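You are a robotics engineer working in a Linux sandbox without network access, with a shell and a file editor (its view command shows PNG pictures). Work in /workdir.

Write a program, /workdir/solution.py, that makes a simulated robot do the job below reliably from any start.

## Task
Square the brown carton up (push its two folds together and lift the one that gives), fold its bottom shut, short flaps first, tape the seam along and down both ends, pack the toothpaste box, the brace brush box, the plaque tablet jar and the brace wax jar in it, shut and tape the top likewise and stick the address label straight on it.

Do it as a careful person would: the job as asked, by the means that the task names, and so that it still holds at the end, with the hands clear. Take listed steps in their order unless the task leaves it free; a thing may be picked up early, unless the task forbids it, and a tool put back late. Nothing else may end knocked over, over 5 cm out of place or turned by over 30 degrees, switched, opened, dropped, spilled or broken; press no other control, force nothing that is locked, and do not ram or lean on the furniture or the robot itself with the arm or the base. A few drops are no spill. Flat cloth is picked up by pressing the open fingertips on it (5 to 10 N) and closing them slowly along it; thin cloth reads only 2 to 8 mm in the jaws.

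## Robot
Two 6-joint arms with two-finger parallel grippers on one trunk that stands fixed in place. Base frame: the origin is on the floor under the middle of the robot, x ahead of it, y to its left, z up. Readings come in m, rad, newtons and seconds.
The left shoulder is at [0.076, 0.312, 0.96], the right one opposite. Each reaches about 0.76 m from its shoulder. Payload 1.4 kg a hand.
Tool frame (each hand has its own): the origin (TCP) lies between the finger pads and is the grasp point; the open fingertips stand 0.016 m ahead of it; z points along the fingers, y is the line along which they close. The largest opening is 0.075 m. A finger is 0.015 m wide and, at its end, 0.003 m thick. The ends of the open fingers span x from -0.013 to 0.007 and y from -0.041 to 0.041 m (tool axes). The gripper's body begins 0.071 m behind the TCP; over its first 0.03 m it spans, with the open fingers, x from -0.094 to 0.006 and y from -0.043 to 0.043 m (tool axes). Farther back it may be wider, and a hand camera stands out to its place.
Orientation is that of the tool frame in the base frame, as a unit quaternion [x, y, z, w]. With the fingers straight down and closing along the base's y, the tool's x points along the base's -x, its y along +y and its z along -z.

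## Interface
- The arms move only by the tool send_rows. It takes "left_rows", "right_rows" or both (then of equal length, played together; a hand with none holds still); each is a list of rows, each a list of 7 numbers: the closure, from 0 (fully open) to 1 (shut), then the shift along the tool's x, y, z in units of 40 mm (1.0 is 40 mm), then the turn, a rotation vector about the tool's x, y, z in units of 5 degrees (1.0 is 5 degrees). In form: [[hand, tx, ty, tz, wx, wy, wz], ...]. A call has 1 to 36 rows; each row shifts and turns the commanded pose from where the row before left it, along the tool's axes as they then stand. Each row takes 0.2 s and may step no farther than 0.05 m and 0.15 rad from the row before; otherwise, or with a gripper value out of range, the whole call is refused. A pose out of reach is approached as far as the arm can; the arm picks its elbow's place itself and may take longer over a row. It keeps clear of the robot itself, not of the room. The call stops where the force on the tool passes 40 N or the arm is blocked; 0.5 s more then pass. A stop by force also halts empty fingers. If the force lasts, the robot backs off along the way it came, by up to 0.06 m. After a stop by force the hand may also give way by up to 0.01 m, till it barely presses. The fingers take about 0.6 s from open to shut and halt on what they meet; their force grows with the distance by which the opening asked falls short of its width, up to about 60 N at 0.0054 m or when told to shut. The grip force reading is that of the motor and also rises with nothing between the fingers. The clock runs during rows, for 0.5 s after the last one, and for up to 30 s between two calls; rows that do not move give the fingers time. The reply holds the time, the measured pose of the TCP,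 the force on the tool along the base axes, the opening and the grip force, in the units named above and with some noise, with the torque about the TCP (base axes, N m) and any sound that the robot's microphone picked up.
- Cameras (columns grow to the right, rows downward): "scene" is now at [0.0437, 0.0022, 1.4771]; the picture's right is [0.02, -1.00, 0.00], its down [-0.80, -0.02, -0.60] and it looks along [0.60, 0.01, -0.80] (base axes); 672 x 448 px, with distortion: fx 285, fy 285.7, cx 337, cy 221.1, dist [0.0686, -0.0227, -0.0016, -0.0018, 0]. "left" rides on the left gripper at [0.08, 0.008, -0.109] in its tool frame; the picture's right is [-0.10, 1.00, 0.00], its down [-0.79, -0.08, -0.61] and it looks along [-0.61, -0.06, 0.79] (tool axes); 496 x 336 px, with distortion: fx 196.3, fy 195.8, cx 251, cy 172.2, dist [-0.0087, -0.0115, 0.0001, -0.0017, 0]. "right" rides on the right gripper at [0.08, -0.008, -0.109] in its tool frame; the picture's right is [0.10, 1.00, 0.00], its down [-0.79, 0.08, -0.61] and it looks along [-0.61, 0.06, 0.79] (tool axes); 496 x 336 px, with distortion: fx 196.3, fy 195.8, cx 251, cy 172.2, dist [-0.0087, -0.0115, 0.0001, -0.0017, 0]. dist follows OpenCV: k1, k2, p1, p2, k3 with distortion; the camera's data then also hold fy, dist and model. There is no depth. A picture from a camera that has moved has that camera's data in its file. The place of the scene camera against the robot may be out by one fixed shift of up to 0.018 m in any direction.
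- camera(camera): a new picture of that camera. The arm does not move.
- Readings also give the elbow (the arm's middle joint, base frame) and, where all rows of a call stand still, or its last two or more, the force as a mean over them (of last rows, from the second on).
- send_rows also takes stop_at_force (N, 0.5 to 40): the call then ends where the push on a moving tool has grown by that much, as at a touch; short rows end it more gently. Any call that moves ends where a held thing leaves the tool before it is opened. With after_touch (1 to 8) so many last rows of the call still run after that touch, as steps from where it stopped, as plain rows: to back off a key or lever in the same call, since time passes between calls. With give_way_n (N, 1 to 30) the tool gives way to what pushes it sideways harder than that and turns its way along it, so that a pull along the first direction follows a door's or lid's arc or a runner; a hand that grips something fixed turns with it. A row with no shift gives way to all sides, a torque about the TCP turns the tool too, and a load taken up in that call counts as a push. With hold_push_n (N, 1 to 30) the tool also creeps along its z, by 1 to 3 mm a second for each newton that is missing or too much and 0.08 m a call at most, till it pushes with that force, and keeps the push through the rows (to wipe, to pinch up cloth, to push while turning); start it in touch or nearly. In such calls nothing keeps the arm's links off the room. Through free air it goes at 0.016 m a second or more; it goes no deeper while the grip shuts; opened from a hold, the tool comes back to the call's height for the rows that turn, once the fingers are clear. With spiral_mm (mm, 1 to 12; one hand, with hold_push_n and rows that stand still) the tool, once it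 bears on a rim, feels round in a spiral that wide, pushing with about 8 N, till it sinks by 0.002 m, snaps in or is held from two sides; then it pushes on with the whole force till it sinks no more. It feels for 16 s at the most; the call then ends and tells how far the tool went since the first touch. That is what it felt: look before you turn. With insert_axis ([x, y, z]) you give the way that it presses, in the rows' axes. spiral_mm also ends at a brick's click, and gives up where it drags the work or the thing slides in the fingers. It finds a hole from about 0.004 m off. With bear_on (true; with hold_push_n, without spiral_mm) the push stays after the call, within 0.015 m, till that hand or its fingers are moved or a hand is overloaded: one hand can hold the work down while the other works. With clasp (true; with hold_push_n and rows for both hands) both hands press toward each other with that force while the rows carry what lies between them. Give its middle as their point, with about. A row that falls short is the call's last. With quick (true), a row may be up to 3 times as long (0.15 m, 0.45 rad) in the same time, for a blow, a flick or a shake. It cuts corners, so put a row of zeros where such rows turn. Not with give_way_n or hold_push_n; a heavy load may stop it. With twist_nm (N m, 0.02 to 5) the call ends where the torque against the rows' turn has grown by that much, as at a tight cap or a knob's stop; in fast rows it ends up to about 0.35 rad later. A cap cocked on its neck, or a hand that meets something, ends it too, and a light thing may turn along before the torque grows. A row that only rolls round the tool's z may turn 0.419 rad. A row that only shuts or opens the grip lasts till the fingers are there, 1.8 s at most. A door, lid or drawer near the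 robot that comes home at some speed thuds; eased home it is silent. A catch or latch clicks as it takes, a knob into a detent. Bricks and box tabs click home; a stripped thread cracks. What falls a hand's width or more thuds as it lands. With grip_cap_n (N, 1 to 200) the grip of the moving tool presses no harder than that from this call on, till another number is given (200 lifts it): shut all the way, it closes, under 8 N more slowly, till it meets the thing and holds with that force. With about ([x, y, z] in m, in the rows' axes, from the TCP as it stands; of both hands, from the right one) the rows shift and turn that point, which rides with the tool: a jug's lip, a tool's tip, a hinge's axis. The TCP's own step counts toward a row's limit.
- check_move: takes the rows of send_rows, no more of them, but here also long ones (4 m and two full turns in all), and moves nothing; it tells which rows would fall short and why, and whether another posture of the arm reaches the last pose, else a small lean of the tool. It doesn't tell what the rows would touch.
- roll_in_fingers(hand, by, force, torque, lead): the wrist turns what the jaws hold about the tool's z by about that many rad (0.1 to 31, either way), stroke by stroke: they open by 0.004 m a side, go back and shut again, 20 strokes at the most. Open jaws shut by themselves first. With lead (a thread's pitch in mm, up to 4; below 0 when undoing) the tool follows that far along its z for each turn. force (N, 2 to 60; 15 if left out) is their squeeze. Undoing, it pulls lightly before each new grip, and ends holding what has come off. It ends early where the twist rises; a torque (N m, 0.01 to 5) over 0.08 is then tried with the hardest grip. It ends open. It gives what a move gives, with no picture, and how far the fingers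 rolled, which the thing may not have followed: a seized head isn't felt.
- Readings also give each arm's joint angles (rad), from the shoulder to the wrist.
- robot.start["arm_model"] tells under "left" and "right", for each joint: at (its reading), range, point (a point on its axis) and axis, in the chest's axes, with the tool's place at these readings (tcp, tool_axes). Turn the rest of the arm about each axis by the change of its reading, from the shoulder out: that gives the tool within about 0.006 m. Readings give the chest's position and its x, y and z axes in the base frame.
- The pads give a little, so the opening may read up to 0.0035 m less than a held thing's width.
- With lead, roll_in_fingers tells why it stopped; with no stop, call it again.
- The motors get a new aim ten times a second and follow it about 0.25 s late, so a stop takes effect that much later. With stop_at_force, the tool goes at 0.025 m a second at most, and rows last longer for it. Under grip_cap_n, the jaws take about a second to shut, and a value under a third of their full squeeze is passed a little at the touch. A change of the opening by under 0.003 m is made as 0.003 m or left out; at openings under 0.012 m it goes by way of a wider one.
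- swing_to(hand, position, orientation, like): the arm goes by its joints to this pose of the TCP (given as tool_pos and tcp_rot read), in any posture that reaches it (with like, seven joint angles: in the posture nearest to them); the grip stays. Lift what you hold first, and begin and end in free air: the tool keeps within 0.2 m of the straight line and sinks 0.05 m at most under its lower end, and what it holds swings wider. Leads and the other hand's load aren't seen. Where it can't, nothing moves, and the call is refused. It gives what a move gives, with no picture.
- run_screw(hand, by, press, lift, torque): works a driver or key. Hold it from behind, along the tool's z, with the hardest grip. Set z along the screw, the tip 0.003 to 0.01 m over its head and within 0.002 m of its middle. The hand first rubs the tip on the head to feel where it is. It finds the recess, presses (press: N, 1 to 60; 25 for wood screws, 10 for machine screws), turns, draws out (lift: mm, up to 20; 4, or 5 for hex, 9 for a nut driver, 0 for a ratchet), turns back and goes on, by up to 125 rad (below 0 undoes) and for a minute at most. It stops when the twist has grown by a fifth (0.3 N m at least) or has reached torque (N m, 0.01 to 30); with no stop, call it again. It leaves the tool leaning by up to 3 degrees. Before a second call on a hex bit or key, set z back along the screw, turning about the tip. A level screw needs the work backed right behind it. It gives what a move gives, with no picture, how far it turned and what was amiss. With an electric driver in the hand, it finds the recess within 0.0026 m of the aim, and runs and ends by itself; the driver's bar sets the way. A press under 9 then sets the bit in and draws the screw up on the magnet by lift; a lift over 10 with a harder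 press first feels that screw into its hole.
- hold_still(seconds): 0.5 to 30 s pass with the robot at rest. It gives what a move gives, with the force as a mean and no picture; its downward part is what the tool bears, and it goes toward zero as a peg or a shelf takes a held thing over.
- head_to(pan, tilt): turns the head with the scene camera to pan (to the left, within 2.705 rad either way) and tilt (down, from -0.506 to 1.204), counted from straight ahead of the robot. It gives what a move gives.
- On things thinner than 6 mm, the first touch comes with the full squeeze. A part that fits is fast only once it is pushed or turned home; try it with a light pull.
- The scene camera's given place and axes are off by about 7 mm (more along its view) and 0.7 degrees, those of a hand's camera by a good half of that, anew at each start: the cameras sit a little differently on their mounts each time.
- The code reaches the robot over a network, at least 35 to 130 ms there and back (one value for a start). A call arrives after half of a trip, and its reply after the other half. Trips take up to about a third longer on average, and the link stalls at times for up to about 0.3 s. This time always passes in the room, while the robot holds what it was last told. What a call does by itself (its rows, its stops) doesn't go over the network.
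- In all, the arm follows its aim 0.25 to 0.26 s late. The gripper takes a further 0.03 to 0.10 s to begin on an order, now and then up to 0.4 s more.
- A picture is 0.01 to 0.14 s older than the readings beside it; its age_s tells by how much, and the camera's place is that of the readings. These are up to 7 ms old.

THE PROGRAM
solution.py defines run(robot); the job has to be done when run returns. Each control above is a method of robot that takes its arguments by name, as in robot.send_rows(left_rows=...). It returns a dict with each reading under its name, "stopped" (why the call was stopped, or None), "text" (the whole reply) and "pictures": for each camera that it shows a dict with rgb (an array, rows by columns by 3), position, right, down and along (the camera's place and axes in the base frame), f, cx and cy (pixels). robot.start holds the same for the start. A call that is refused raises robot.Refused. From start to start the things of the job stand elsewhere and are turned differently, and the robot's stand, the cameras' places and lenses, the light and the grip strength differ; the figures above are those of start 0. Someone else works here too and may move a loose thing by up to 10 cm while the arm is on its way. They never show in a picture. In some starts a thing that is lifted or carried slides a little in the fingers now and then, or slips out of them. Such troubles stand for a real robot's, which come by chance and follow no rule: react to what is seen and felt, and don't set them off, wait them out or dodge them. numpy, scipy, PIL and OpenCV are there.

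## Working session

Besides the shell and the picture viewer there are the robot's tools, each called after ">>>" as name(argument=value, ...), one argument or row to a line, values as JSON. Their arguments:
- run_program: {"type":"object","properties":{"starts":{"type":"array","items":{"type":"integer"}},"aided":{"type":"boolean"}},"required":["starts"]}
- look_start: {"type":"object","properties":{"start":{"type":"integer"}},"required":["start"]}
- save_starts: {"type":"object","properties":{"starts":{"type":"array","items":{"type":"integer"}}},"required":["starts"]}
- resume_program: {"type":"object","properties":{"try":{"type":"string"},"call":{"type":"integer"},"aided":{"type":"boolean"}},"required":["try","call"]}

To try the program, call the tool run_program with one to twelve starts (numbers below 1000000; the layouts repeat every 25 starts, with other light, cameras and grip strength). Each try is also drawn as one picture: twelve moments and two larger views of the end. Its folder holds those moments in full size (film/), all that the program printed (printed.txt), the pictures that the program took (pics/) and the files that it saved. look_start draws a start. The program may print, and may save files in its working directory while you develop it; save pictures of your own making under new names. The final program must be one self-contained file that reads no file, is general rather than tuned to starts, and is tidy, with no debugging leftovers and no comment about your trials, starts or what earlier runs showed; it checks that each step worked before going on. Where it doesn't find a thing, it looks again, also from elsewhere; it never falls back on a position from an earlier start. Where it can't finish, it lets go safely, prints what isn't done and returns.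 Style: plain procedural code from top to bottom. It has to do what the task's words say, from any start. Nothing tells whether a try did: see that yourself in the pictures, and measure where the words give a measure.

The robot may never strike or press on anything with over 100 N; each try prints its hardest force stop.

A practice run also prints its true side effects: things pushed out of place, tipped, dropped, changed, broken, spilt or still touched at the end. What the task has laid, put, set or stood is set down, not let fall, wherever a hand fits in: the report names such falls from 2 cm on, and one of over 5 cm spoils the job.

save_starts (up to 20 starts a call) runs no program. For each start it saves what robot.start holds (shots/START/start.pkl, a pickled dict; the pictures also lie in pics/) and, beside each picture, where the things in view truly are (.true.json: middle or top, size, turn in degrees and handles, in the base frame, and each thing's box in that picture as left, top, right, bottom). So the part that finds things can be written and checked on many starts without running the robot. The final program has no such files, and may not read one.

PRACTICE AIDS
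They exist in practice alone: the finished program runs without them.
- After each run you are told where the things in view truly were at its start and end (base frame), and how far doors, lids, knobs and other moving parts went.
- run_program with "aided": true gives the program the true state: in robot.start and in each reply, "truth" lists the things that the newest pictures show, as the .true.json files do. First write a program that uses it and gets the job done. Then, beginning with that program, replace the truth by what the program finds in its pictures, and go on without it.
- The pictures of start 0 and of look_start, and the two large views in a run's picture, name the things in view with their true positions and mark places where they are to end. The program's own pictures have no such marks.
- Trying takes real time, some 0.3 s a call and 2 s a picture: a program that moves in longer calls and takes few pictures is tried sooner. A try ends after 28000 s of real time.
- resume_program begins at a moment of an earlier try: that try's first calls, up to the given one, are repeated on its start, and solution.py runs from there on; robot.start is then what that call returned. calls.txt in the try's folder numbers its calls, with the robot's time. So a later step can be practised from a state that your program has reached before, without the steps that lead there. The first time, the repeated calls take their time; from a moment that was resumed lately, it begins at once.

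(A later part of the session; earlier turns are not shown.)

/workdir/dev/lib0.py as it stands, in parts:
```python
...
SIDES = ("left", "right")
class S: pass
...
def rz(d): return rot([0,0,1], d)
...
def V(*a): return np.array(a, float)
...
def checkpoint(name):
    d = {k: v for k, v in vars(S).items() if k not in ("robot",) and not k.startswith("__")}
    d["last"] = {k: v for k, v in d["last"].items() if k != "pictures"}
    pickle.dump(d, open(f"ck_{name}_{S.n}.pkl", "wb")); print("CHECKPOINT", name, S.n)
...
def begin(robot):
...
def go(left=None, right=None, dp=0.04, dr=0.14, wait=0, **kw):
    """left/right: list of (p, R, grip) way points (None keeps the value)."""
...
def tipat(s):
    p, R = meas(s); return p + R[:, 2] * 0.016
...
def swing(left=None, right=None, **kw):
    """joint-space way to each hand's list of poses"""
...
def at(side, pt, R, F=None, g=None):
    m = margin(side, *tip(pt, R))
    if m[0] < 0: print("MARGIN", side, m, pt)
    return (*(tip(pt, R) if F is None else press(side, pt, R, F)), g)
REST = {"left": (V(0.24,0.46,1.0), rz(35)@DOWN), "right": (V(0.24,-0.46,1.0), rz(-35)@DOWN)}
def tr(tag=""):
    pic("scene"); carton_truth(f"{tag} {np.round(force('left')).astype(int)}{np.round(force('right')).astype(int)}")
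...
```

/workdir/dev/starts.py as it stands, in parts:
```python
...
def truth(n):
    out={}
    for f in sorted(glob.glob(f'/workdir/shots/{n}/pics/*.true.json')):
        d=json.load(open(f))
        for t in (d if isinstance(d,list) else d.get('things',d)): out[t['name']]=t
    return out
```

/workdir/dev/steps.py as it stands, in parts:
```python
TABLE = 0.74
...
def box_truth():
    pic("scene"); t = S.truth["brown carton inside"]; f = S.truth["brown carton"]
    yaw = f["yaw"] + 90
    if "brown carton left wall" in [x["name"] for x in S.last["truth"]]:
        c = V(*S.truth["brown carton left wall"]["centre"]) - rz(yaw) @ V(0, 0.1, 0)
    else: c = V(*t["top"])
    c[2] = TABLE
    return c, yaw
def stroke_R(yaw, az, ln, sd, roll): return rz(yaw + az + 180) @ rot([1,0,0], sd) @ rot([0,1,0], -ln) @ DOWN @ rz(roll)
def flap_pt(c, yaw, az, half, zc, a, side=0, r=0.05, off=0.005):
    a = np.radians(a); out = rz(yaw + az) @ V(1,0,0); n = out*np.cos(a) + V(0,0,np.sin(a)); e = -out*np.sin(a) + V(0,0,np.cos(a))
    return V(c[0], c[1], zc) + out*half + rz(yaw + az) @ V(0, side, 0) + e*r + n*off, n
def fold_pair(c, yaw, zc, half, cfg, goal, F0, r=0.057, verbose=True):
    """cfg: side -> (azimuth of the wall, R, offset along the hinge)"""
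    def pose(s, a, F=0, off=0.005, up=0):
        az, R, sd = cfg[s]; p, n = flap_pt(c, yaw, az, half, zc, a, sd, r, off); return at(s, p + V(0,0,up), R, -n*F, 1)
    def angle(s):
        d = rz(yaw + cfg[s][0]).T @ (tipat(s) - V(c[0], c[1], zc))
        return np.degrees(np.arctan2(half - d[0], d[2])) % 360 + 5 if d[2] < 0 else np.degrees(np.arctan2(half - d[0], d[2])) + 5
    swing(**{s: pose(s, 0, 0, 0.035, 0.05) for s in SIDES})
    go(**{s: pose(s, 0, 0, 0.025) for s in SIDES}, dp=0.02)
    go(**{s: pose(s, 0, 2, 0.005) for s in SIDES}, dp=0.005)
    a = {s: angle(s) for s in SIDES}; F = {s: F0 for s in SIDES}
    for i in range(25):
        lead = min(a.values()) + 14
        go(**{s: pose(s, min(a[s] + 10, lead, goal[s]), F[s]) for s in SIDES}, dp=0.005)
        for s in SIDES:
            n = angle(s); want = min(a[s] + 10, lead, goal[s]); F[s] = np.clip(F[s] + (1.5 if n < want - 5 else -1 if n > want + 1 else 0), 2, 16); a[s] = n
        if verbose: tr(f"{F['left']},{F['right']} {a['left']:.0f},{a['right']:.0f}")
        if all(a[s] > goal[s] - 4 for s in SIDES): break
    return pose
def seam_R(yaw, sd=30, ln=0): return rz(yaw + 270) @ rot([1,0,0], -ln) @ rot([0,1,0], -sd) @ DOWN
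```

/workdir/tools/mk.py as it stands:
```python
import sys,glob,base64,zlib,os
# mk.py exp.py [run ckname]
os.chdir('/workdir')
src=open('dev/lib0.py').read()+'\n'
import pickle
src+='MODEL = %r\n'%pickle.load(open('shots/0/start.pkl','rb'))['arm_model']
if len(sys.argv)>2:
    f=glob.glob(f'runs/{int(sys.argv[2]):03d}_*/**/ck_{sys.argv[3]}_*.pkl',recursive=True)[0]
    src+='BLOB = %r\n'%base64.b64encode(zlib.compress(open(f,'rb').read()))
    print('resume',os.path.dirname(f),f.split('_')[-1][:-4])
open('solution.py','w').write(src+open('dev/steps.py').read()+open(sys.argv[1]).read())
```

>>> resume_program(
  try="runs/037_start1",
  call=96,
  aided=true,
)

```text
start 1: the program ran to its end; ended at 189 s after 67 calls; force stops 0; side effects: none; picture: runs/038_start1/film.png
truly, at the start (base frame, m): brown carton middle [0.454, 0.01, 0.742], turned -90.0 degrees; toothpaste box middle [0.559, 0.249, 0.759], turned -91.0 degrees; brown carton inside top [0.409, 0.01, 0.813], turned -90.0 degrees; brace brush box middle [0.476, 0.251, 0.755], turned -91.0 degrees; plaque tablet jar middle [0.382, 0.292, 0.764], turned -91.0 degrees; brace wax jar middle [0.381, 0.214, 0.76], turned -91.0 degrees; address label middle [0.452, -0.475, 0.815], turned -99.0 degrees; folded teal t-shirt middle [0.444, 0.482, 0.792], turned -90.0 degrees; folded teal t-shirt middle [0.445, 0.483, 0.771], turned -89.0 degrees; label feeder middle [0.483, -0.479, 0.777], turned -99.0 degrees; folded teal t-shirt middle [0.449, 0.476, 0.75], turned -91.0 degrees; red tape gun middle [0.463, -0.299, 0.769], turned 2.0 degrees; brown carton back bottom flap middle [0.368, -0.13, 0.751], turned to 0.0 degrees (shut 90.0, open 0.0); white goods tray middle [0.461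, 0.251, 0.745], turned -91.0 degrees; brown carton back wall middle [0.454, -0.13, 0.751], turned to 178.0 degrees (shut 90.0, open 0.0)
truly, at the end (base frame, m): brown carton middle [0.474, -0.138, 0.861], turned 22.0 degrees; toothpaste box middle [0.559, 0.249, 0.759], turned -91.0 degrees; brown carton inside top [0.447, -0.072, 0.906], turned 22.0 degrees; brace brush box middle [0.476, 0.251, 0.755], turned -91.0 degrees; plaque tablet jar middle [0.382, 0.292, 0.764], turned -91.0 degrees; brace wax jar middle [0.381, 0.214, 0.76], turned -91.0 degrees; address label middle [0.452, -0.475, 0.815], turned -99.0 degrees; brown carton back wall middle [0.426, -0.003, 0.861], turned to 92.6 degrees (shut 90.0, open 0.0); brown carton back bottom flap middle [0.427, -0.004, 0.948], turned to 1.2 degrees (shut 90.0, open 0.0); brown carton back top flap middle [0.426, -0.001, 0.775], turned to -3.1 degrees (shut 90.0, open 0.0); brown carton left bottom flap middle [0.387, -0.097, 0.92], turned to 70.7 degrees (shut 90.0, open 0.0); brown carton left wall middle [0.356, -0.108, 0.861], turned to 87.4 degrees (shut 90.0, open 0.0); brown carton left top flap middle [0.355, -0.108, 0.779], turned to -1.3 degrees (shut 90.0, open 0.0); brown carton right bottom flap middle [0.513, -0.044, 0.919], turned to 71.9 degrees (shut 90.0, open 0.0); brown carton right wall middle [0.545, -0.033, 0.861], turned to 87.4 degrees (shut 90.0, open 0.0); white goods tray middle [0.461, 0.251, 0.745], turned -91.0 degrees
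truly, parts that move: brown carton back bottom flap turns from 90 (shut) to 0 (open) degrees: 0 at the start, -2.1 to 14.8 on the way, 1.2 at the end; brown carton back wall turns from 90 (shut) to 0 (open) degrees: 178 at the start, 90.2 to 178 on the way, 92.6 at the end; brown carton left bottom flap turns from 90 (shut) to 0 (open) degrees: 1.4 at the start, 1.4 to 128.7 on the way, 70.7 at the end; brown carton front bottom flap turns from 90 (shut) to 0 (open) degrees: 0.4 at the start, -2.5 to 9.4 on the way, 3.7 at the end; brown carton left wall turns from 90 (shut) to 0 (open) degrees: 76.7 at the start, 76.7 to 89.8 on the way, 87.4 at the end; brown carton right bottom flap turns from 90 (shut) to 0 (open) degrees: -0 at the start, -0 to 130.7 on the way, 71.9 at the end; brown carton right wall turns from 90 (shut) to 0 (open) degrees: 76.7 at the start, 76.7 to 89.8 on the way, 87.4 at the end; brown carton back top flap turns from 90 (shut) to 0 (open) degrees: 1.1 at the start, -6.2 to 1.1 on the way, -3.1 at the end
22,12 [9 9 7][ -9 -10   4] BBF=10 FBF=9 LBF=72 LW=90 RBF=73 RW=90 |[375 -49 861] -43 90
[127] 14.0,16.0 22,12 [11 10  8][-10 -10   5] BBF=10 FBF=9 LBF=72 LW=90 RBF=73 RW=90 |[375 -49 861] -43 90
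[129] 14.0,16.0 22,12 [10 10  7][-10 -10   5] BBF=10 FBF=9 LBF=72 LW=90 RBF=73 RW=90 |[375 -49 861] -43 90
[131] 14.0,16.0 22,12 [10 10  7][-9 -9  5] BBF=10 FBF=9 LBF=72 LW=90 RBF=74 RW=90 |[375 -49 861] -43 90
[133] 14.0,16.0 22,12 [10 10  7][-10 -10   4] BBF=10 FBF=9 LBF=72 LW=90 RBF=74 RW=90 |[375 -49 861] -43 90
[135] 14.0,16.0 22,12 [8 9 8][-9 -9  5] BBF=10 FBF=9 LBF=72 LW=90 RBF=74 RW=90 |[375 -49 861] -43 90
[137] 14.0,16.0 22,12 [ 9 10  8][-9 -9  4] BBF=10 FBF=9 LBF=72 LW=90 RBF=74 RW=90 |[375 -49 861] -43 90
[139] 14.0,16.0 22,12 [ 9 11  7][ -9 -10   5] BBF=10 FBF=9 LBF=72 LW=90 RBF=74 RW=90 |[375 -49 861] -43 90
[141] 14.0,16.0 22,12 [10 10  7][-10  -9   6] BBF=10 FBF=9 LBF=72 LW=90 RBF=74 RW=90 |[375 -49 861] -43 90
[143] 14.0,16.0 23,12 [10 10  7][-10  -9   5] BBF=10 FBF=9 LBF=73 LW=90 RBF=74 RW=90 |[375 -49 861] -43 90
[145] 14.0,16.0 23,12 [9 9 7][-10 -10   4] BBF=11 FBF=9 LBF=73 LW=90 RBF=74 RW=90 |[375 -49 861] -43 90
[147] 14.0,16.0 23,12 [9 9 7][ -8 -10   4] BBF=11 FBF=9 LBF=73 LW=90 RBF=74 RW=90 |[375 -49 861] -43 90
[149] 14.0,16.0 23,12 [ 9 10  8][ -9 -10   4] BBF=11 FBF=9 LBF=73 LW=90 RBF=75 RW=90 |[375 -49 861] -43 90
[151] 14.0,16.0 23,12 [10  9  6][-9 -9  6] BBF=11 FBF=9 LBF=73 LW=90 RBF=75 RW=90 |[375 -49 861] -43 90
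CHECKPOINT e 151
[153] N down [ 5 11 14][-16 -10  21] BBF=12 FTF=-19 LBF=74 LW=90 RBF=76 RW=90 |[392 -31 858] -43 90
[155] N aside [ 4 10 15][-7 -2 15] BBF=12 FTF=-20 LBF=75 LW=90 RBF=76 RW=90 |[393 -31 858] -43 90
[157] opened [ 7 16 17][-11  -5  20] BBF=13 FTF=-14 LBF=75 LW=90 RBF=77 RW=90 |[388 -37 860] -43 90
[159] pressed [ 5 15 28][-10  -4  18] BBF=14 FTF=-14 LBF=76 LW=90 RBF=78 RW=90 |[388 -37 860] -43 90
[162] alone [1 0 1][1 0 0] BTF=-3 LBF=71 LW=87 RBF=72 RW=87 |[ 474 -138  861] 22 90
    [0.474, -0.138, 0.861] None 22.0 90
   inside [0.447, -0.072, 0.906] None 22.0 None
   back wall [0.426, -0.003, 0.861] 92.6 None None
   back bottom flap [0.427, -0.004, 0.948] 1.2 None None
   back top flap [0.426, -0.001, 0.775] -3.1 None None
   left bottom flap [0.387, -0.097, 0.92] 70.7 None None
   left wall [0.356, -0.108, 0.861] 87.4 None None
   left top flap [0.355, -0.108, 0.779] -1.3 None None
   right bottom flap [0.513, -0.044, 0.919] 71.9 None None
   right wall [0.545, -0.033, 0.861] 87.4 None None
CHECKPOINT f 163
```

```bash
cd /workdir
cat > dev/e1.py <<'E'
def run(robot):
    begin(robot); S.log=[]
    c=V(0.418,0.0,TABLE); yaw=41; zc=0.909
    cfg={"left":(90,stroke_R(yaw,90,10,10,-90),0.025),"right":(270,stroke_R(yaw,270,10,-30,90),0.005)}
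    def pose(s,a,F=0,off=0.005,up=0):
        az,R,sd=cfg[s]; p,n=flap_pt(c,yaw,az,0.1,zc,a,sd,0.046,off); return at(s,p+V(0,0,up),R,-n*F,1)
    U=rz(yaw+90); m=lambda s:np.round(U.T@(tipat(s)-V(c[0],c[1],zc))*1000).astype(int)
    go(**{s:pose(s,60,0,0.005,0.01) for s in SIDES},dp=0.01)
    go(**{s:[pose(s,a,3) for a in (80,100,120)] for s in SIDES},dp=0.006); tr(f"120 {m('left')}{m('right')}")
    for a in (135,145,150,155,160):
        go(**{s:pose(s,a,4.5) for s in SIDES},dp=0.004); tr(f"{a} {m('left')}{m('right')}")
        if min(S.truth[f"brown carton {s} bottom flap"]["now"] for s in SIDES)>149: break
    go(**{s:[pose(s,x,0) for x in (140,120,100,80)]+[pose(s,70,0,0.02,0.06)] for s in SIDES},dp=0.01); tr("free")
    checkpoint("d")
E
python3 tools/mk.py dev/e1.py 37 d
```

```text
resume runs/037_start1 96
```

>>> resume_program(
  try="runs/037_start1",
  call=96,
  aided=true,
)

```text
start 1: the program ran to its end; ended at 133 s after 9 calls; force stops 0; side effects: none; picture: runs/039_start1/film.png
truly, at the start (base frame, m): brown carton middle [0.454, 0.01, 0.742], turned -90.0 degrees; toothpaste box middle [0.559, 0.249, 0.759], turned -91.0 degrees; brown carton inside top [0.409, 0.01, 0.813], turned -90.0 degrees; brace brush box middle [0.476, 0.251, 0.755], turned -91.0 degrees; plaque tablet jar middle [0.382, 0.292, 0.764], turned -91.0 degrees; brace wax jar middle [0.381, 0.214, 0.76], turned -91.0 degrees; address label middle [0.452, -0.475, 0.815], turned -99.0 degrees; folded teal t-shirt middle [0.444, 0.482, 0.792], turned -90.0 degrees; folded teal t-shirt middle [0.445, 0.483, 0.771], turned -89.0 degrees; label feeder middle [0.483, -0.479, 0.777], turned -99.0 degrees; folded teal t-shirt middle [0.449, 0.476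, 0.75], turned -91.0 degrees; red tape gun middle [0.463, -0.299, 0.769], turned 2.0 degrees; brown carton back bottom flap middle [0.368, -0.13, 0.751], turned to 0.0 degrees (shut 90.0, open 0.0); white goods tray middle [0.461, 0.251, 0.745], turned -91.0 degrees; brown carton back wall middle [0.454, -0.13, 0.751], turned to 178.0 degrees (shut 90.0, open 0.0)
truly, at the end (base frame, m): brown carton middle [0.362, -0.045, 0.861], turned -49.0 degrees; toothpaste box middle [0.559, 0.249, 0.759], turned -91.0 degrees; brown carton inside top [0.416, 0.002, 0.906], turned -49.0 degrees; brace brush box middle [0.476, 0.251, 0.755], turned -91.0 degrees; plaque tablet jar middle [0.382, 0.292, 0.764], turned -91.0 degrees; brace wax jar middle [0.381, 0.214, 0.76], turned -91.0 degrees; brown carton right bottom flap middle [0.463, -0.05, 0.909], turned to 88.7 degrees (shut 90.0, open 0.0); brown carton left bottom flap middle [0.374, 0.049, 0.907], turned to 91.7 degrees (shut 90.0, open 0.0); brown carton front bottom flap middle [0.361, -0.045, 0.948], turned to -0.6 degrees (shut 90.0, open 0.0); brown carton back bottom flap middle [0.476, 0.044, 0.948], turned to -1.5 degrees (shut 90.0, open 0.0); brown carton left wall middle [0.352, 0.077, 0.861], turned to 87.2 degrees (shut 90.0, open 0.0); brown carton right wall middle [0.485, -0.078, 0.861], turned to 87.2 degrees (shut 90.0, open 0.0); brown carton back wall middle [0.475, 0.044, 0.861], turned to 92.8 degrees (shut 90.0, open 0.0); brown carton left top flap middle [0.352, 0.077, 0.779], turned to 0.0 degrees (shut 90.0, open 0.0); brown carton right top flap middle [0.485, -0.078, 0.779], turned to 0.0 degrees (shut 90.0, open 0.0); brown carton front top flap middle [0.362, -0.044, 0.775], turned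 to 1.4 degrees (shut 90.0, open 0.0)
truly, parts that move: brown carton back bottom flap turns from 90 (shut) to 0 (open) degrees: 0 at the start, -1.5 to 0 on the way, -1.5 at the end; brown carton back wall turns from 90 (shut) to 0 (open) degrees: 178 at the start, 92.8 to 178 on the way, 92.8 at the end; brown carton left bottom flap turns from 90 (shut) to 0 (open) degrees: 70.7 at the start, 70.7 to 160.7 on the way, 91.7 at the end; brown carton front bottom flap turns from 90 (shut) to 0 (open) degrees: -0.6 at the start, -0.6 to -0.6 on the way, -0.6 at the end; brown carton right bottom flap turns from 90 (shut) to 0 (open) degrees: 71.9 at the start, 71.9 to 150.6 on the way, 88.7 at the end; brown carton left wall turns from 90 (shut) to 0 (open) degrees: 87.2 at the start, 87.1 to 87.2 on the way, 87.2 at the end; brown carton right wall turns from 90 (shut) to 0 (open) degrees: 87.2 at the start, 87.1 to 87.2 on the way, 87.2 at the end; brown carton left top flap turns from 90 (shut) to 0 (open) degrees: 0 at the start, 0 to 0 on the way, 0 at the end
[99] 120 [ 65  26 -16][-58  -2 -18] [-2 -1  4][0 1 2] BBF=-2 FTF=2 LBF=129 LW=87 RBF=124 RW=87 |[361 -45 861] -49 90
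[101] 135 [ 75  26 -33][-70  -2 -30] [ 2 -1  1][-1  1  2] BBF=-2 FTF=2 LBF=153 LW=87 RBF=144 RW=87 |[361 -45 861] -49 90
[103] 145 [ 80  27 -38][-74  -1 -34] [ 3 -2  2][-4  2  1] BBF=-2 FTF=2 LBF=161 LW=87 RBF=151 RW=87 |[361 -45 861] -49 90
[105] free [0 1 0][-1 -1 -1] BBF=-2 LBF=92 LW=87 RBF=89 RW=87 |[362 -45 861] -49 90
CHECKPOINT d 105
```

```bash
cd /workdir
cat > dev/e1.py <<'E'
def run(robot):
    begin(robot); S.log=[]
    swing(**REST)
    c,yaw=box_truth(); c=V(0.418,0.0,TABLE); print(c,yaw); zc=0.9135
    RL=seam_R(yaw); U=lambda v,u,z: V(c[0],c[1],zc)+rz(yaw)@V(v,u,z); RR=stroke_R(yaw,180,50,0,-90)
    pose=fold_pair(c,yaw,zc,0.07,{"left":(0,RL,0.05),"right":(180,RR,-0.05)},{"left":80,"right":88},6,0.052)
    checkpoint("e")
    if S.truth["brown carton front bottom flap"]["now"]<60: return
    go(right=pose("right",90,8,0.004),left=at("left",U(0.02,0.05,0.012),RL,(0,0,-5)),dp=0.004); tr("N down")
    go(right=at("right",U(-0.045,0.03,0.002),RR,(0,0,-12)),dp=0.004); tr("N aside")
    go(left=[at("left",U(0.02-0.02*k,0.05,0.012),RL,(0,0,-5),1-0.6*k) for k in (0.25,0.5,0.75,1)],dp=0.005,wait=2); tr("opened")
    go(left=at("left",U(0,0.05,0.003),RL,(0,0,-16)),dp=0.004); tr("pressed")
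    go(right=at("right",U(-0.09,0.03,0.05),RR),dp=0.01); swing(right=REST["right"]); tr("alone")
    checkpoint("f")
E
python3 tools/mk.py dev/e1.py 39 d
```

```text
resume runs/039_start1 105
```

>>> resume_program(
  try="runs/039_start1",
  call=105,
  aided=true,
)

```text
start 1: the program ran to its end; ended at 166 s after 29 calls; force stops 0; side effects: none; picture: runs/040_start1/film.png
truly, at the start (base frame, m): brown carton middle [0.454, 0.01, 0.742], turned -90.0 degrees; toothpaste box middle [0.559, 0.249, 0.759], turned -91.0 degrees; brown carton inside top [0.409, 0.01, 0.813], turned -90.0 degrees; brace brush box middle [0.476, 0.251, 0.755], turned -91.0 degrees; plaque tablet jar middle [0.382, 0.292, 0.764], turned -91.0 degrees; brace wax jar middle [0.381, 0.214, 0.76], turned -91.0 degrees; address label middle [0.452, -0.475, 0.815], turned -99.0 degrees; folded teal t-shirt middle [0.444, 0.482, 0.792], turned -90.0 degrees; folded teal t-shirt middle [0.445, 0.483, 0.771], turned -89.0 degrees; label feeder middle [0.483, -0.479, 0.777], turned -99.0 degrees; folded teal t-shirt middle [0.449, 0.476, 0.75], turned -91.0 degrees; red tape gun middle [0.463, -0.299, 0.769], turned 2.0 degrees; brown carton back bottom flap middle [0.368, -0.13, 0.751], turned to 0.0 degrees (shut 90.0, open 0.0); white goods tray middle [0.461, 0.251, 0.745], turned -91.0 degrees; brown carton back wall middle [0.454, -0.13, 0.751], turned to 178.0 degrees (shut 90.0, open 0.0)
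truly, at the end (base frame, m): brown carton middle [0.394, -0.023, 0.861], turned -46.0 degrees; toothpaste box middle [0.559, 0.249, 0.759], turned -91.0 degrees; brown carton inside top [0.446, 0.026, 0.906], turned -46.0 degrees; brace brush box middle [0.476, 0.251, 0.755], turned -91.0 degrees; plaque tablet jar middle [0.382, 0.292, 0.764], turned -91.0 degrees; brace wax jar middle [0.381, 0.214, 0.76], turned -91.0 degrees; address label middle [0.452, -0.475, 0.815], turned -99.0 degrees; brown carton left bottom flap middle [0.401, 0.071, 0.909], turned to 89.3 degrees (shut 90.0, open 0.0); brown carton left wall middle [0.378, 0.098, 0.861], turned to 87.2 degrees (shut 90.0, open 0.0); brown carton front bottom flap middle [0.395, -0.023, 0.948], turned to 1.5 degrees (shut 90.0, open 0.0); brown carton back bottom flap middle [0.486, 0.056, 0.939], turned to 40.2 degrees (shut 90.0, open 0.0); brown carton front top flap middle [0.394, -0.024, 0.775], turned to -0.4 degrees (shut 90.0, open 0.0); brown carton back wall middle [0.502, 0.072, 0.861], turned to 92.8 degrees (shut 90.0, open 0.0); brown carton left top flap middle [0.378, 0.098, 0.779], turned to 0.0 degrees (shut 90.0, open 0.0); brown carton right bottom flap middle [0.495, -0.023, 0.909], turned to 88.4 degrees (shut 90.0, open 0.0); brown carton right wall middle [0.519, -0.049, 0.861], turned to 87.2 degrees (shut 90.0, open 0.0)
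truly, parts that move: brown carton back bottom flap turns from 90 (shut) to 0 (open) degrees: 0 at the start, -1.5 to 64.5 on the way, 40.2 at the end; brown carton back wall turns from 90 (shut) to 0 (open) degrees: 178 at the start, 92.6 to 178 on the way, 92.8 at the end; brown carton left bottom flap turns from 90 (shut) to 0 (open) degrees: 70.7 at the start, 70.7 to 160.7 on the way, 89.3 at the end; brown carton front bottom flap turns from 90 (shut) to 0 (open) degrees: -0.6 at the start, -0.6 to 11.8 on the way, 1.5 at the end; brown carton right bottom flap turns from 90 (shut) to 0 (open) degrees: 71.9 at the start, 71.9 to 150.6 on the way, 88.4 at the end; brown carton left wall turns from 90 (shut) to 0 (open) degrees: 87.2 at the start, 87.1 to 87.4 on the way, 87.2 at the end; brown carton right wall turns from 90 (shut) to 0 (open) degrees: 87.2 at the start, 87.1 to 87.4 on the way, 87.2 at the end; brown carton left top flap turns from 90 (shut) to 0 (open) degrees: 0 at the start, 0 to 0 on the way, 0 at the end
[0.418 0.    0.74 ] 41.0
[112] 5,6 21,8 [4 4 3][-5 -6  0] BBF=12 FBF=10 LBF=92 LW=87 RBF=89 RW=87 |[367 -47 861] -46 90
[114] 5,7.5 21,11 [5 3 3][-5 -4  0] BBF=14 FBF=10 LBF=92 LW=87 RBF=89 RW=87 |[369 -46 861] -45 90
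[116] 5,9.0 20,14 [5 4 3][-6 -8  2] BBF=14 FBF=10 LBF=92 LW=87 RBF=89 RW=87 |[371 -45 861] -45 90
[118] 6.5,10.5 19,17 [5 3 4][-6 -5  2] BBF=15 FBF=11 LBF=92 LW=87 RBF=89 RW=87 |[373 -44 861] -44 90
[120] 8.0,12.0 20,19 [3 6 1][-7 -7  3] BBF=16 FBF=12 LBF=92 LW=87 RBF=89 RW=87 |[374 -44 861] -44 90
[122] 9.5,13.5 25,20 [6 4 5][-7 -7  2] BBF=22 FBF=10 LBF=92 LW=87 RBF=89 RW=87 |[374 -43 861] -44 90
[124] 8.5,15.0 36,22 [6 5 4][-6 -6  3] BBF=35 FBF=8 LBF=92 LW=87 RBF=88 RW=87 |[375 -43 861] -44 90
[126] 8.5,16.0 36,26 [6 5 3][-7 -7  4] BBF=38 FBF=8 FTF=-2 LBF=92 LW=87 RBF=88 RW=87 |[376 -41 861] -44 90
[128] 7.5,15.0 41,43 [5 3 5][-6 -6  3] BBF=44 FBF=2 LBF=92 LW=87 RBF=88 RW=87 |[376 -42 861] -44 90
[130] 9.0,14.0 43,70 [7 4 4][-9 -7 11] BBF=54 FBF=2 FTF=-7 LBF=92 LW=87 RBF=89 RW=87 |[381 -36 861] -44 90
[132] 9.0,13.0 54,76 [5 4 4][-8 -6 12] BBF=64 FBF=2 FTF=-9 LBF=92 LW=87 RBF=89 RW=87 |[384 -34 861] -44 90
[134] 8.0,12.0 86,93 [0 1 0][0 0 5] BBF=40 FBF=2 LBF=89 LW=87 RBF=88 RW=87 |[394 -23 861] -46 90
CHECKPOINT e 134
```

```bash
cd /workdir
python3 - <<'E'
s=open('dev/steps.py').read()
a=s.index("def fold_pair("); b=s.index("def seam_R(")
new='''def break_pair(c, yaw, zc, half, cfg, first, F):
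    """cfg: side -> (azimuth of the wall, R, offset along the hinge)"""
    def pose(s, a, r, F=0, off=0.005, up=0, H=0):
        az, R, sd = cfg[s]; p, n = flap_pt(c, yaw, az, half, zc, a, sd, r, off)
        return at(s, p + V(0,0,up), R, -n*F - rz(yaw + az) @ V(H,0,0), 1)
    def rep(tag):
        m = lambda s: np.round(rz(yaw + cfg[s][0]).T @ (tipat(s) - V(c[0], c[1], zc))*1000).astype(int)
        tr(f"{tag} {m('left')}{m('right')}")
    A = first; B = "left" if A == "right" else "right"; cs = lambda a: np.cos(np.radians(a))
    swing(**{A: pose(A, 0, 0.057, 0, 0.035, 0.05), B: pose(B, 0, 0.057, 0, 0.035, 0.05)})
    go(**{A: pose(A, 0, 0.057, 0, 0.025), B: pose(B, 0, 0.022, 0, 0.025)}, dp=0.02)
    for a0 in (0, 35):
        way = [(0, 0), (12, F), (25, F), (45, 0.75*F), (65, 0.6*F)]
        go(**{A: [pose(A, a, 0.057, f) for a, f in way[:3]], B: [pose(B, a0, 0.022, H=f*cs(a)) for a, f in way[:3]]}, dp=0.005); rep("25")
        go(**{A: [pose(A, a, 0.057, f) for a, f in way[3:]], B: [pose(B, a0, 0.022, H=f*cs(a)) for a, f in way[3:]]}, dp=0.005); rep("65")
        if a0 == 0: go(**{A: [pose(A, 50, 0.055), pose(A, 35, 0.05, 0, 0.008), pose(A, 35, 0.022, 0, 0.012)], B: [pose(B, 0, 0.022), pose(B, 0, 0.03, 0, 0.015), pose(B, 0, 0.057, 0, 0.015)]}, dp=0.01); rep("swap")
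        else: go(**{A: [pose(A, 55, 0.052, 2)], B: [pose(B, 35, 0.022, 0, 0.008), pose(B, 35, 0.052, 0, 0.01), pose(B, 55, 0.052, 2)]}, dp=0.008); rep("both")
        A, B = B, A
    return pose
'''
open('dev/steps.py','w').write(s[:a]+new+s[b:])
E
cat > dev/e1.py <<'E'
def run(robot):
    begin(robot); S.log=[]
    swing(**REST)
    c,yaw=box_truth(); c=V(0.418,0.0,TABLE); print(c,yaw); zc=0.9135
    RL=seam_R(yaw); U=lambda v,u,z: V(c[0],c[1],zc)+rz(yaw)@V(v,u,z); RR=stroke_R(yaw,180,50,0,-90)
    pose=break_pair(c,yaw,zc,0.07,{"left":(0,RL,0.04),"right":(180,RR,-0.04)},"left",9)
    checkpoint("e")
    if S.truth["brown carton front bottom flap"]["now"]<45: return
    go(right=[pose("right",75,0.052,5),pose("right",90,0.05,8,0.003)],left=[pose("left",68,0.052,4),pose("left",80,0.052,5)],dp=0.005); tr("N down")
    go(right=at("right",U(-0.04,0.0,0.002),RR,(0,0,-10)),dp=0.005); tr("N aside")
    go(left=[at("left",U(0.02-0.02*k,0.04,0.012),RL,(0,0,-5),1-0.6*k) for k in (0.25,0.5,0.75,1)],dp=0.005,wait=2); tr("opened")
    go(left=at("left",U(0,0.04,0.003),RL,(0,0,-16)),dp=0.004); tr("pressed")
    go(right=at("right",U(-0.09,0.0,0.05),RR),dp=0.01); swing(right=REST["right"]); tr("alone")
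    checkpoint("f")
E
python3 tools/mk.py dev/e1.py 39 d
```

```text
resume runs/039_start1 105
```

>>> resume_program(
  try="runs/039_start1",
  call=105,
  aided=true,
)

```text
start 1: the program ran to its end; ended at 192 s after 27 calls; force stops 0; side effects: pk carton back bottom is still touched; picture: runs/041_start1/film.png
truly, at the start (base frame, m): brown carton middle [0.454, 0.01, 0.742], turned -90.0 degrees; toothpaste box middle [0.559, 0.249, 0.759], turned -91.0 degrees; brown carton inside top [0.409, 0.01, 0.813], turned -90.0 degrees; brace brush box middle [0.476, 0.251, 0.755], turned -91.0 degrees; plaque tablet jar middle [0.382, 0.292, 0.764], turned -91.0 degrees; brace wax jar middle [0.381, 0.214, 0.76], turned -91.0 degrees; address label middle [0.452, -0.475, 0.815], turned -99.0 degrees; folded teal t-shirt middle [0.444, 0.482, 0.792], turned -90.0 degrees; folded teal t-shirt middle [0.445, 0.483, 0.771], turned -89.0 degrees; label feeder middle [0.483, -0.479, 0.777], turned -99.0 degrees; folded teal t-shirt middle [0.449, 0.476, 0.75], turned -91.0 degrees; red tape gun middle [0.463, -0.299, 0.769], turned 2.0 degrees; brown carton back bottom flap middle [0.368, -0.13, 0.751], turned to 0.0 degrees (shut 90.0, open 0.0); white goods tray middle [0.461, 0.251, 0.745], turned -91.0 degrees; brown carton back wall middle [0.454, -0.13, 0.751], turned to 178.0 degrees (shut 90.0, open 0.0)
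truly, at the end (base frame, m): brown carton middle [0.354, -0.058, 0.86], turned -46.0 degrees; toothpaste box middle [0.559, 0.249, 0.759], turned -91.0 degrees; brown carton inside top [0.405, -0.008, 0.905], turned -46.0 degrees; brace brush box middle [0.476, 0.251, 0.755], turned -91.0 degrees; plaque tablet jar middle [0.382, 0.292, 0.764], turned -91.0 degrees; brace wax jar middle [0.381, 0.214, 0.76], turned -91.0 degrees; address label middle [0.452, -0.475, 0.815], turned -99.0 degrees; brown carton left bottom flap middle [0.36, 0.037, 0.907], turned to 90.3 degrees (shut 90.0, open 0.0); brown carton back bottom flap middle [0.435, 0.013, 0.911], turned to 90.4 degrees (shut 90.0, open 0.0); brown carton left wall middle [0.336, 0.064, 0.86], turned to 87.5 degrees (shut 90.0, open 0.0); brown carton front bottom flap middle [0.374, -0.038, 0.932], turned to 53.0 degrees (shut 90.0, open 0.0); brown carton back wall middle [0.461, 0.038, 0.861], turned to 92.5 degrees (shut 90.0, open 0.0); brown carton right bottom flap middle [0.454, -0.056, 0.907], turned to 90.1 degrees (shut 90.0, open 0.0); brown carton left top flap middle [0.337, 0.064, 0.778], turned to 0.0 degrees (shut 90.0, open 0.0); brown carton back top flap middle [0.464, 0.042, 0.775], turned to -6.8 degrees (shut 90.0, open 0.0); brown carton right wall middle [0.478, -0.083, 0.86], turned to 87.5 degrees (shut 90.0, open 0.0)
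truly, parts that move: brown carton back bottom flap turns from 90 (shut) to 0 (open) degrees: 0 at the start, -1.5 to 90.4 on the way, 90.4 at the end; brown carton back wall turns from 90 (shut) to 0 (open) degrees: 178 at the start, 92.5 to 178 on the way, 92.5 at the end; brown carton right bottom flap turns from 90 (shut) to 0 (open) degrees: 88.7 at the start, 88.2 to 90.1 on the way, 90.1 at the end; brown carton left bottom flap turns from 90 (shut) to 0 (open) degrees: 91.7 at the start, 89.3 to 91.7 on the way, 90.3 at the end; brown carton front bottom flap turns from 90 (shut) to 0 (open) degrees: -0.6 at the start, -0.6 to 90.3 on the way, 53 at the end; brown carton left wall turns from 90 (shut) to 0 (open) degrees: 87.2 at the start, 87.2 to 87.5 on the way, 87.5 at the end; brown carton right wall turns from 90 (shut) to 0 (open) degrees: 87.2 at the start, 87.2 to 87.5 on the way, 87.5 at the end; brown carton left top flap turns from 90 (shut) to 0 (open) degrees: 0 at the start, 0 to 0 on the way, 0 at the end
[0.418 0.    0.74 ] 41.0
[111] 25 [42 46 51][ 71 -42  28] [5 4 4][-4 -7  0] BBF=25 FBF=5 LBF=92 LW=87 RBF=89 RW=87 |[364 -45 861] -46 90
[113] 65 [23 45 32][ 73 -42  26] [2 2 7][-1 -2  0] BBF=61 FBF=3 LBF=92 LW=87 RBF=89 RW=87 |[365 -45 861] -46 90
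[115] swap [65 41 29][ 85 -41  55] [ 0 -1  1][-1  0  0] BBF=29 FBF=2 LBF=92 LW=87 RBF=89 RW=87 |[363 -50 861] -45 90
[117] 25 [48 41 26][ 45 -45  60] [4 4 2][-4 -4  2] BBF=40 FBF=32 LBF=92 LW=87 RBF=89 RW=87 |[364 -47 861] -46 90
[119] 65 [53 41 27][ 21 -47  30] [0 0 1][0 0 4] BBF=34 FBF=71 LBF=92 LW=87 RBF=88 RW=87 |[364 -47 861] -46 90
[121] both [38 41 40][ 24 -46  41] [1 2 2][-3 -1  2] BBF=42 FBF=59 LBF=89 LW=88 RBF=88 RW=88 |[365 -46 861] -46 90
CHECKPOINT e 121
[123] N down [0 1 7][-4 -2 10] BBF=69 FBF=90 FTF=3 LBF=90 LW=88 RBF=90 RW=88 |[364 -48 861] -46 90
[125] N aside [-1  1  8][0 4 9] BBF=70 FBF=90 FTF=5 LBF=90 LW=88 RBF=90 RW=88 |[361 -50 861] -46 90
[127] opened [3 1 4][-2  2 11] BBF=90 FBF=90 FTF=6 LBF=90 LW=88 RBF=90 RW=88 |[360 -51 861] -46 90
[129] pressed [ 3  2 18][-2  0 11] BBF=90 FBF=90 FTF=6 LBF=90 LW=88 RBF=90 RW=88 |[360 -51 861] -46 90
[132] alone [ 1  3 18][ 0  1 -2] BBF=90 BTF=-7 FBF=53 LBF=90 LW=88 RBF=90 RW=88 |[354 -58 860] -46 89
CHECKPOINT f 132
```

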